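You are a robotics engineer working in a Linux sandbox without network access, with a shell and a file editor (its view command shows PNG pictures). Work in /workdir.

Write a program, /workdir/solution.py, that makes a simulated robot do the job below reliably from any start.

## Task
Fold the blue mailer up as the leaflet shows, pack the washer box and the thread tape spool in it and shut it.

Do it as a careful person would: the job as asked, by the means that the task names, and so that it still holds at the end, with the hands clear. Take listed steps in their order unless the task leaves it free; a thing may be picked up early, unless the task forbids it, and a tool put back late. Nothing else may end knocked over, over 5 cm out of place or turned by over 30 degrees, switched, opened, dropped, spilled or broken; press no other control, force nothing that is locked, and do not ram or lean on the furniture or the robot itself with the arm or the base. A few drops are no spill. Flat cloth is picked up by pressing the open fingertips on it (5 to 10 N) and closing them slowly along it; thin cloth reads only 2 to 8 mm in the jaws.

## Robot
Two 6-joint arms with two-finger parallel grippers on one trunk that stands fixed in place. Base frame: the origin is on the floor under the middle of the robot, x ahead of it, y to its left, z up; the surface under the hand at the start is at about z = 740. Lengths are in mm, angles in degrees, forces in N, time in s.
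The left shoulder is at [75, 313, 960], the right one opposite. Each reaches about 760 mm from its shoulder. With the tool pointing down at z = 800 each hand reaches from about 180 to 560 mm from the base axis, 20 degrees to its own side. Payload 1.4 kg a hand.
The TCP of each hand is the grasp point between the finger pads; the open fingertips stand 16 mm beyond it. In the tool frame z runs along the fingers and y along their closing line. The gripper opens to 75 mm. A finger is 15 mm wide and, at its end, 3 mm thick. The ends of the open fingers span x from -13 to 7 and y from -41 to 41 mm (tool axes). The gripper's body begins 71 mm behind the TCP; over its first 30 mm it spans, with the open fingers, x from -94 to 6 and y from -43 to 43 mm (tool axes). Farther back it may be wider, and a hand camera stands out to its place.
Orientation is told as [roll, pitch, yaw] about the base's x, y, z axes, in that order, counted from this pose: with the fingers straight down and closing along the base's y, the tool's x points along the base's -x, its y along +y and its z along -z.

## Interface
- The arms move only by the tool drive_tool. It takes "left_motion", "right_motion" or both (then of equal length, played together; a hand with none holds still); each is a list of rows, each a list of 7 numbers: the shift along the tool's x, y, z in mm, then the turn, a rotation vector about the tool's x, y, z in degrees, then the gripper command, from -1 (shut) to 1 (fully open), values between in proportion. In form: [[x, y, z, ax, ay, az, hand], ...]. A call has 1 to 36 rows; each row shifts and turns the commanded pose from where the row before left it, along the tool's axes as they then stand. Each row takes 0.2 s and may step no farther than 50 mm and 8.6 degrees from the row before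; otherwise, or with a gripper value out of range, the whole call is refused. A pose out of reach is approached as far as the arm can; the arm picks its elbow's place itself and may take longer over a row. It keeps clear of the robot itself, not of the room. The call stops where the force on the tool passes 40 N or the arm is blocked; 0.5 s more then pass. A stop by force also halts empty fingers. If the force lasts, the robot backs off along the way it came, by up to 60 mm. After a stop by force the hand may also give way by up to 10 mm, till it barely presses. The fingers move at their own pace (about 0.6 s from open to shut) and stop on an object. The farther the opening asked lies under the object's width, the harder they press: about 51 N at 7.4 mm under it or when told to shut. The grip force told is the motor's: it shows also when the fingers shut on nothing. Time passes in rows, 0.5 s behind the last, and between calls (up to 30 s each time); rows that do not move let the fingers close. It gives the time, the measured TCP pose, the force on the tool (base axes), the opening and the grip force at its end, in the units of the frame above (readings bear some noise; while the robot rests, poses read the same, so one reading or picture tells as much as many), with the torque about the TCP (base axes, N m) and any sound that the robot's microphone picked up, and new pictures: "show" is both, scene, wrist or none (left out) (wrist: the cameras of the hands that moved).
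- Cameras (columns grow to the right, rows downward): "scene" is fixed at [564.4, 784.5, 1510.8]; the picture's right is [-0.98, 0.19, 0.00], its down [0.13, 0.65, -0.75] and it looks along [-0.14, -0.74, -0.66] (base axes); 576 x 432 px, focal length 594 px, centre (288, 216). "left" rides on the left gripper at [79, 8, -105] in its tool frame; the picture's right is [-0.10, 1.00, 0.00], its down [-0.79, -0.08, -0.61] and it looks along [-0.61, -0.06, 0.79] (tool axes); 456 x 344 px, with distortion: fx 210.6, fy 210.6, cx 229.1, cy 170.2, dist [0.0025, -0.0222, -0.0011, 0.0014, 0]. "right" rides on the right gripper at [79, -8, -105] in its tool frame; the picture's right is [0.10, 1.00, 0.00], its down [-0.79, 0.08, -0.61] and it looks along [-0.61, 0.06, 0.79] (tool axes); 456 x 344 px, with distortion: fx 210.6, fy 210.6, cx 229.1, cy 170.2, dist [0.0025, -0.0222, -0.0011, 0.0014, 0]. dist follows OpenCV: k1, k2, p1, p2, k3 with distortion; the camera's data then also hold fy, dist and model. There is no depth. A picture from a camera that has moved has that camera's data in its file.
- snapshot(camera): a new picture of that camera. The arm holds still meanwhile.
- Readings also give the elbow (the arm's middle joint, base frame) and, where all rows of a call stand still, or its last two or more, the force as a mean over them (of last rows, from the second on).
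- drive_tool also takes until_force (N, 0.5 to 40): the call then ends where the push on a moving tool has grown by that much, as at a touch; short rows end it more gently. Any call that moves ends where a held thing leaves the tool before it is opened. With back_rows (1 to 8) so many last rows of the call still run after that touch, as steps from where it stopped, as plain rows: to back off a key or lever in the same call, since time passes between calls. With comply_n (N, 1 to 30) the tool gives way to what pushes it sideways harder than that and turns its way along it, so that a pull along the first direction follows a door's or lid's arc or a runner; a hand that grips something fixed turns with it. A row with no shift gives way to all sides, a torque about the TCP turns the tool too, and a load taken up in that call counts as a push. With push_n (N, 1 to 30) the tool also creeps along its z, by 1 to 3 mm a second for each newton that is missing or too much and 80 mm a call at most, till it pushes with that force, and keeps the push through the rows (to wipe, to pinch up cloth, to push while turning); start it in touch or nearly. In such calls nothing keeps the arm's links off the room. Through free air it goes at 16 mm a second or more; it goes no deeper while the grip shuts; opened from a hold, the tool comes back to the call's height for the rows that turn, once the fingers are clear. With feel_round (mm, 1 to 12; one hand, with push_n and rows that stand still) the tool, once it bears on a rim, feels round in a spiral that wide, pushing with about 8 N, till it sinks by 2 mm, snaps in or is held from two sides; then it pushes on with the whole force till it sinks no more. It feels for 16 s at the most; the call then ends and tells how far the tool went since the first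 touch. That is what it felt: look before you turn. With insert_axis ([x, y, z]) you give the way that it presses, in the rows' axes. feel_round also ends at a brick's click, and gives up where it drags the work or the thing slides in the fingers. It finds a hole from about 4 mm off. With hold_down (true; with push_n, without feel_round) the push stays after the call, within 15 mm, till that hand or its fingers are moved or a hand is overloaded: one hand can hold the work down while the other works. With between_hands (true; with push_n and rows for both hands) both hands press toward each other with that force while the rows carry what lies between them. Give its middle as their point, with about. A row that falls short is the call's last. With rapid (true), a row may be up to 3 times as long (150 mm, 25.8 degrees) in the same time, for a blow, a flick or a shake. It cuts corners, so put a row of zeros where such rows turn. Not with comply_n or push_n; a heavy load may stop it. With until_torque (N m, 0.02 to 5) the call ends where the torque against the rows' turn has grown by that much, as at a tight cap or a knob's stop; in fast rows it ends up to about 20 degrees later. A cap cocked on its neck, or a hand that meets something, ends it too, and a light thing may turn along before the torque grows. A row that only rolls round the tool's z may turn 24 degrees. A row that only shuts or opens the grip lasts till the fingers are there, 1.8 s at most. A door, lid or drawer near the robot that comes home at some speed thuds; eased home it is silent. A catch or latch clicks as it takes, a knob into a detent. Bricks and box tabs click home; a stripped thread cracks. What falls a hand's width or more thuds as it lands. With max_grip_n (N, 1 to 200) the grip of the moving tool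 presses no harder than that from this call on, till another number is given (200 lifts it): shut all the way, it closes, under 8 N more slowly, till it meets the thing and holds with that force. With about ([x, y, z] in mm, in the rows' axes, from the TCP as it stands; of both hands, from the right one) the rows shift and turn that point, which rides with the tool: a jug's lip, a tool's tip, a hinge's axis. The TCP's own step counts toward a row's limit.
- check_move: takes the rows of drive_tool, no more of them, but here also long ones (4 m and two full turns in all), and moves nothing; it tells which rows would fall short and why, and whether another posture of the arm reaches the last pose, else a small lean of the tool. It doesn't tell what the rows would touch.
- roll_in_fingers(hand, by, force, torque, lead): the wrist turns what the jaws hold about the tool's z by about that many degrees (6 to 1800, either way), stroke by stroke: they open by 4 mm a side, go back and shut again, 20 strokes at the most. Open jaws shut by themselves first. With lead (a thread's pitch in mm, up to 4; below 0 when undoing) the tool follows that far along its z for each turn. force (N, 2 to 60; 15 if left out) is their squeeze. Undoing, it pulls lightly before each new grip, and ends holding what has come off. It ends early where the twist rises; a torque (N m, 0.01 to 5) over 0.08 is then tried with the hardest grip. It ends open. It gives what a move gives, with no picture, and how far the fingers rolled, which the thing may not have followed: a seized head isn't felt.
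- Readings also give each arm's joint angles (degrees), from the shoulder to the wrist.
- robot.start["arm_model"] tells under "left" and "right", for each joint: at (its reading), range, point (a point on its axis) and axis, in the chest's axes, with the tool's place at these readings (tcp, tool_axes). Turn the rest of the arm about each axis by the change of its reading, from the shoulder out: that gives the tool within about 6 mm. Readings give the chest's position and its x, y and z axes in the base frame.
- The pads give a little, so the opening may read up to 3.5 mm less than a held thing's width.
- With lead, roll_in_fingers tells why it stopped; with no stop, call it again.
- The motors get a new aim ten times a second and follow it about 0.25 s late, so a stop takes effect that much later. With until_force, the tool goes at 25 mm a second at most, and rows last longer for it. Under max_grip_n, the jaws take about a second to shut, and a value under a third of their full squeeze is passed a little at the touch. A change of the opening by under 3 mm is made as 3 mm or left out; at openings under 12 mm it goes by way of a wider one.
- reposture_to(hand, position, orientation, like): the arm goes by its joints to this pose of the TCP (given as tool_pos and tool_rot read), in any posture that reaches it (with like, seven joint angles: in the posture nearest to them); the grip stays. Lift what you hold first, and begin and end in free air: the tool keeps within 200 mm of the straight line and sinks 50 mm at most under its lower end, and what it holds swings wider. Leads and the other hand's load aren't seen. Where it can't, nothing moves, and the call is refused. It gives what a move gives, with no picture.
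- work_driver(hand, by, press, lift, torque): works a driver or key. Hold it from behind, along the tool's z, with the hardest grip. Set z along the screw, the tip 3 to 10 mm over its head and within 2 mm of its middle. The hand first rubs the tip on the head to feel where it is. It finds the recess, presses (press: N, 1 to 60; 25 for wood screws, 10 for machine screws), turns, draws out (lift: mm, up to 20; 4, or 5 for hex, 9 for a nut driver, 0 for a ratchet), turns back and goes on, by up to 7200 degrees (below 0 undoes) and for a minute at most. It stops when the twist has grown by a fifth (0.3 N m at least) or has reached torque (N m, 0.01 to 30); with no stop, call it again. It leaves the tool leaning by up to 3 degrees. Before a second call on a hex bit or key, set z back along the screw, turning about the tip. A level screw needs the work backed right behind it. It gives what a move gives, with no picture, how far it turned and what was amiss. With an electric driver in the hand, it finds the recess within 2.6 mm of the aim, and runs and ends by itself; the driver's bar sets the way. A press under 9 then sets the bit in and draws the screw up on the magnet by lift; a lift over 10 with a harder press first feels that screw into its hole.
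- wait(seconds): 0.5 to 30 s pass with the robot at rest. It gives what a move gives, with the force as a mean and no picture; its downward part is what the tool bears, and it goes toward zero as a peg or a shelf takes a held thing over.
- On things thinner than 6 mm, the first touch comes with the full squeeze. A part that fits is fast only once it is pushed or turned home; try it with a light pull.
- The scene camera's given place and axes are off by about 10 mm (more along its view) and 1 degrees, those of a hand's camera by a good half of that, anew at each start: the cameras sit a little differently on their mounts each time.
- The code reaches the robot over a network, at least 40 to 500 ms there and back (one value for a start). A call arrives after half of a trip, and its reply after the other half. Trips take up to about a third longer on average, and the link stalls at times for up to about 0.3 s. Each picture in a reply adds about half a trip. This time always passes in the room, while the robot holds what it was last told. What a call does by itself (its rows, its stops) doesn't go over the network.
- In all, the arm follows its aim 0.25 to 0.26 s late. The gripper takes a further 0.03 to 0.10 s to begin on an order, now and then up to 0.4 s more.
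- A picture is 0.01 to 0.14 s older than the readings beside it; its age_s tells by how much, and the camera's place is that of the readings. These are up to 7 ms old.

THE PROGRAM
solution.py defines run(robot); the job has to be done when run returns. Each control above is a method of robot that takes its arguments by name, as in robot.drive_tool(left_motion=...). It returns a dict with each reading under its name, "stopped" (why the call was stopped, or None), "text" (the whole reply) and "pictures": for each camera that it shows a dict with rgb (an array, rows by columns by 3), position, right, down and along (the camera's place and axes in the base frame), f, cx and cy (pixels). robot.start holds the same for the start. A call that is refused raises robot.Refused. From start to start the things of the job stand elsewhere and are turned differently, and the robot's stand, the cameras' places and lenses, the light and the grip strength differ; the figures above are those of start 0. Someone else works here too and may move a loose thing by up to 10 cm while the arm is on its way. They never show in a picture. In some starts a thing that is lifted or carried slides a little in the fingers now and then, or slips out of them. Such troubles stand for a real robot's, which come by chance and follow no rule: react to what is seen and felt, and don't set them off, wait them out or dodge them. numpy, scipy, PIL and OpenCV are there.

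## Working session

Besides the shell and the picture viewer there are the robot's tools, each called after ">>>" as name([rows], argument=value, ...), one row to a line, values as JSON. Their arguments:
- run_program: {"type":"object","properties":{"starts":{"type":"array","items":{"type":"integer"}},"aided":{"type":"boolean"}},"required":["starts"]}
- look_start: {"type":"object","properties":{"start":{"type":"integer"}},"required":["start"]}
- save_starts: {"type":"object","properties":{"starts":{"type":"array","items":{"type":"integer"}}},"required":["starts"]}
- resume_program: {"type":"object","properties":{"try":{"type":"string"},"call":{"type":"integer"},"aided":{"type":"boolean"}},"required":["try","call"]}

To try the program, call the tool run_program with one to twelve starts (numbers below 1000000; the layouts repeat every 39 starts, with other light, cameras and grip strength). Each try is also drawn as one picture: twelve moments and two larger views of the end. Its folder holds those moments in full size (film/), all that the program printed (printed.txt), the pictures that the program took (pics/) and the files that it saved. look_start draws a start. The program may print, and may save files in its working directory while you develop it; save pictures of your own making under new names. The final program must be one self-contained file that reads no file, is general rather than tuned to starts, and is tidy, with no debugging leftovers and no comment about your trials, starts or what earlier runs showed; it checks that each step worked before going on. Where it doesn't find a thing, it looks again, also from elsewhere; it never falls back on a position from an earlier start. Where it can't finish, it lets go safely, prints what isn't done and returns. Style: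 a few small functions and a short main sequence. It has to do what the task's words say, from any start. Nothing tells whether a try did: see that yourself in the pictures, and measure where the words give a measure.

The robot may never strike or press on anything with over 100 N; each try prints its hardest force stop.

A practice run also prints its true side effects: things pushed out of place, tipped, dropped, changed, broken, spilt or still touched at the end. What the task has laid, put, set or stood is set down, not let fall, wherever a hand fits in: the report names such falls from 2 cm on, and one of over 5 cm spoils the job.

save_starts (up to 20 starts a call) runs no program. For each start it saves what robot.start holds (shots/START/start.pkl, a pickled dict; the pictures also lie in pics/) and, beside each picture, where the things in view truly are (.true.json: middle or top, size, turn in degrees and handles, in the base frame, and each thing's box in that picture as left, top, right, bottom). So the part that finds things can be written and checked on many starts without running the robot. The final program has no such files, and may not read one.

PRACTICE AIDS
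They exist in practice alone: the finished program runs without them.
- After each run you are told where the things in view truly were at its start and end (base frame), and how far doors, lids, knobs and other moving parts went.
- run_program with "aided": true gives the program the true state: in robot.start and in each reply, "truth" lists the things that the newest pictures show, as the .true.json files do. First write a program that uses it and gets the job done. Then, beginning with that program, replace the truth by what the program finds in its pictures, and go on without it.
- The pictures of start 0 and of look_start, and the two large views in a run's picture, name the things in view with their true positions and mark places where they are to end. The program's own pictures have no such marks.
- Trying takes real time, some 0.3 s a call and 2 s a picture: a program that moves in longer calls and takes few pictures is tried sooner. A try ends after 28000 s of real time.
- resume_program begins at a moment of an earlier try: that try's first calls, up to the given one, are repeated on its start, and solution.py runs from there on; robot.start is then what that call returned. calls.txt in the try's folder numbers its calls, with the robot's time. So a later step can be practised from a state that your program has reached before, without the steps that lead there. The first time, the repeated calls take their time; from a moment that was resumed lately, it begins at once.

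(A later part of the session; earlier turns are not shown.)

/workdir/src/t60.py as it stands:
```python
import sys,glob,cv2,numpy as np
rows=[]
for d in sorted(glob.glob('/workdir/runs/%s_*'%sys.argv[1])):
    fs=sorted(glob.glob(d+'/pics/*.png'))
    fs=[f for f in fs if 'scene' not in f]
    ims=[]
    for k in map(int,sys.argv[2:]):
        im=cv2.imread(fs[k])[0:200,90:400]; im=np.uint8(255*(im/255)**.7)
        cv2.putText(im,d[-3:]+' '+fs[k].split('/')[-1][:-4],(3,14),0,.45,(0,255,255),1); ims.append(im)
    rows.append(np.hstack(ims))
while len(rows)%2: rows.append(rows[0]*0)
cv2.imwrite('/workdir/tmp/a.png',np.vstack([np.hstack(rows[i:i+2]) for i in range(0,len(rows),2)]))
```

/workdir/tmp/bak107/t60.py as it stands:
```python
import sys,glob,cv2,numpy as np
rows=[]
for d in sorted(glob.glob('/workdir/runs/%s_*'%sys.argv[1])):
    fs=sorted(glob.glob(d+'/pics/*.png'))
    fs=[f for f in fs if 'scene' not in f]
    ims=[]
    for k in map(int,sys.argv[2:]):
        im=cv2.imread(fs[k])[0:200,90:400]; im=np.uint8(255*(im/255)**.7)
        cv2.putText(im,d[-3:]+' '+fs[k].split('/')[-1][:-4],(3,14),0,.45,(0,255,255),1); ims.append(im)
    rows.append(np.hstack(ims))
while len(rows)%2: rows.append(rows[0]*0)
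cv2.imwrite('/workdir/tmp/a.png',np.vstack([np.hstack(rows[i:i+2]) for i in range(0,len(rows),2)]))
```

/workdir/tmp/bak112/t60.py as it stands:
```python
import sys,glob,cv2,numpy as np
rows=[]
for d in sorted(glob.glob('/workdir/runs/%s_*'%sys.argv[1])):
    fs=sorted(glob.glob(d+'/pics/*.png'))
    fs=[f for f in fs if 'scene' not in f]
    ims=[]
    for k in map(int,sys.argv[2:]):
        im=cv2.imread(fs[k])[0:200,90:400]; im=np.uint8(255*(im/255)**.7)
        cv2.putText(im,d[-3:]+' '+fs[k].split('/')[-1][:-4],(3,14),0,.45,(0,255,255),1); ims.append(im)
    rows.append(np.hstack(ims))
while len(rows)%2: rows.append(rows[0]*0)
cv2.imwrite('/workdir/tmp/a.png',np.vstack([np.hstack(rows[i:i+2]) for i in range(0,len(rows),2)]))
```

```bash
cd /workdir; cmp solution.py tmp/bak112/solution.py && echo same; python3 src/t60.py 112 -14 -13; ls -la tmp/a.png; wc -l solution.py
```

```text
same
-rw-r--r-- 1 agent agent 2381581 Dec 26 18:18 tmp/a.png
1780 solution.py
```

View /workdir/tmp/a.png

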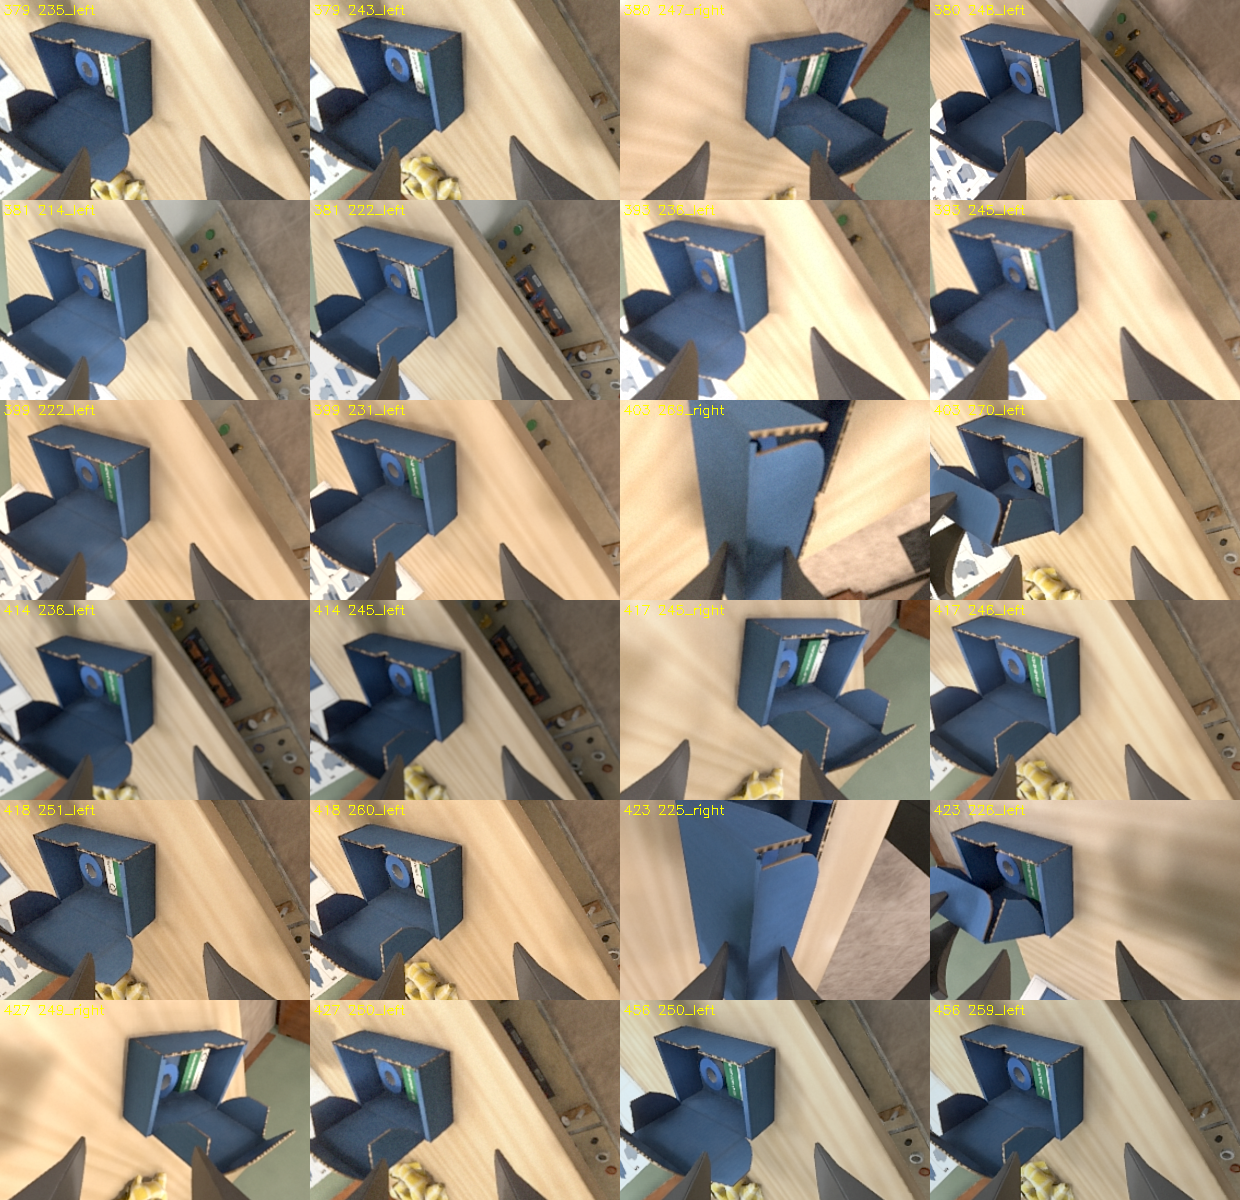

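```bash
cd /workdir; python3 -m py_compile solution.py && echo compiles; grep -nE "^import|^from|open\(|imread|imwrite|pickle|truth|np\.load|np\.save" solution.py | head -20; sed -n 1,25p solution.py; tail -n 60 solution.py
```

```text
compiles
8:import re
9:import time
10:from contextlib import suppress
11:from copy import copy
12:from functools import cached_property
13:from itertools import product
15:import cv2
16:import numpy as np
17:from numpy.linalg import inv, norm
18:from scipy.spatial.transform import Rotation
"""Folds a flat mailer up, packs a washer box and a thread tape spool in it, and shuts it.

The hands' cameras find the mailer and the angles of its creases by painting a model of it over their pictures.
Card springs back, so each crease is bent well past square and kept there a while, with one hand holding the box.
STEPS, at the end, lists the job; a step that a look or the grip shows to have failed is tried again.
Lengths are in mm, angles in degrees, forces in N.
"""
import re
import time
from contextlib import suppress
from copy import copy
from functools import cached_property
from itertools import product

import cv2
import numpy as np
from numpy.linalg import inv, norm
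from scipy.spatial.transform import Rotation

TABLE = 740.0
UP = np.array([0, 0, 1.0])


# ---------------------------------------------------------------- geometry

    cell.angles["flap"] = 88
    cell.look({"lid": 90})
    cell.rest({1: []})
    check(lean_of_lid(cell) > 85, "the lid doesn't stay shut")


# ---------------------------------------------------------------- the job

def get_clear(cell, side):
    """Lets go of what this hand holds, of a good only on the ground, and takes the hand back."""
    arm = cell.arms[side]
    here = arm.aim.opened(arm.aim.gap)
    if here.gap == 0 and arm.opening > 35:
        here = here.shifted((TABLE + 14 - here.pose[2, 3]) * UP, 10)
    slack = here.opened(min(arm.opening + 24, 75))
    if cell.bench is not None and norm(arm.pose() - home(cell.bench, side).pose) > 20:
        cell.go(side, here, slack, slack, slack.backed(60, 20), slack.backed(60).shifted(50 * UP), max_grip_n=200)
        cell.rest({side: []})


def attempt(cell, step, *args):
    """Tries a step up to four times, with a new look after each mishap. Gives what went wrong at last, or None."""
    for cell.tries in range(4):
        try:
            if cell.tries and cell.bench is not None:
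                cell.look()
            step(cell, *args)
            return None
        except Exception as trouble:
            mishap = trouble
        cell.hold(None)
        for side in (1, -1) * 2:
            with suppress(Trouble, cell.robot.Refused):
                get_clear(cell, side)
    return mishap


STEPS = [("finding the things", survey),
         *((f"clearing the {good.name} out of the way", clear_way, good) for good in GOODS),
         ("sliding the blank to the edge", slide_to_edge),
         ("measuring the arms", measure_arms),
         ("raising the front wall", crease_front),
         ("raising the back wall", crease_back),
         *((f"folding in the {named(side, WALL[wall])} ear", fold_ear, side, wall)
           for side, wall in product((1, -1), (-1, 1))),
         *((f"locking the {named(side, 'side')}", fold_side, side) for side in (-1, 1)),
         *((f"packing the {good.name}", pack, good) for good in GOODS),
         ("folding the right wing", fold_first_wing),
         ("folding the flap", fold_flap),
         ("folding the left wing", fold_second_wing),
         ("shutting the lid", shut)]


def run(robot):
    cell = Cell(robot)
    for index, (name, *step) in enumerate(STEPS):
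        if mishap := attempt(cell, *step):
            print(f"Gave up {name}: {mishap}. Not done: {', '.join(name for name, *_ in STEPS[index:])}.")
            return
    print("The mailer is folded, packed and shut.")
```

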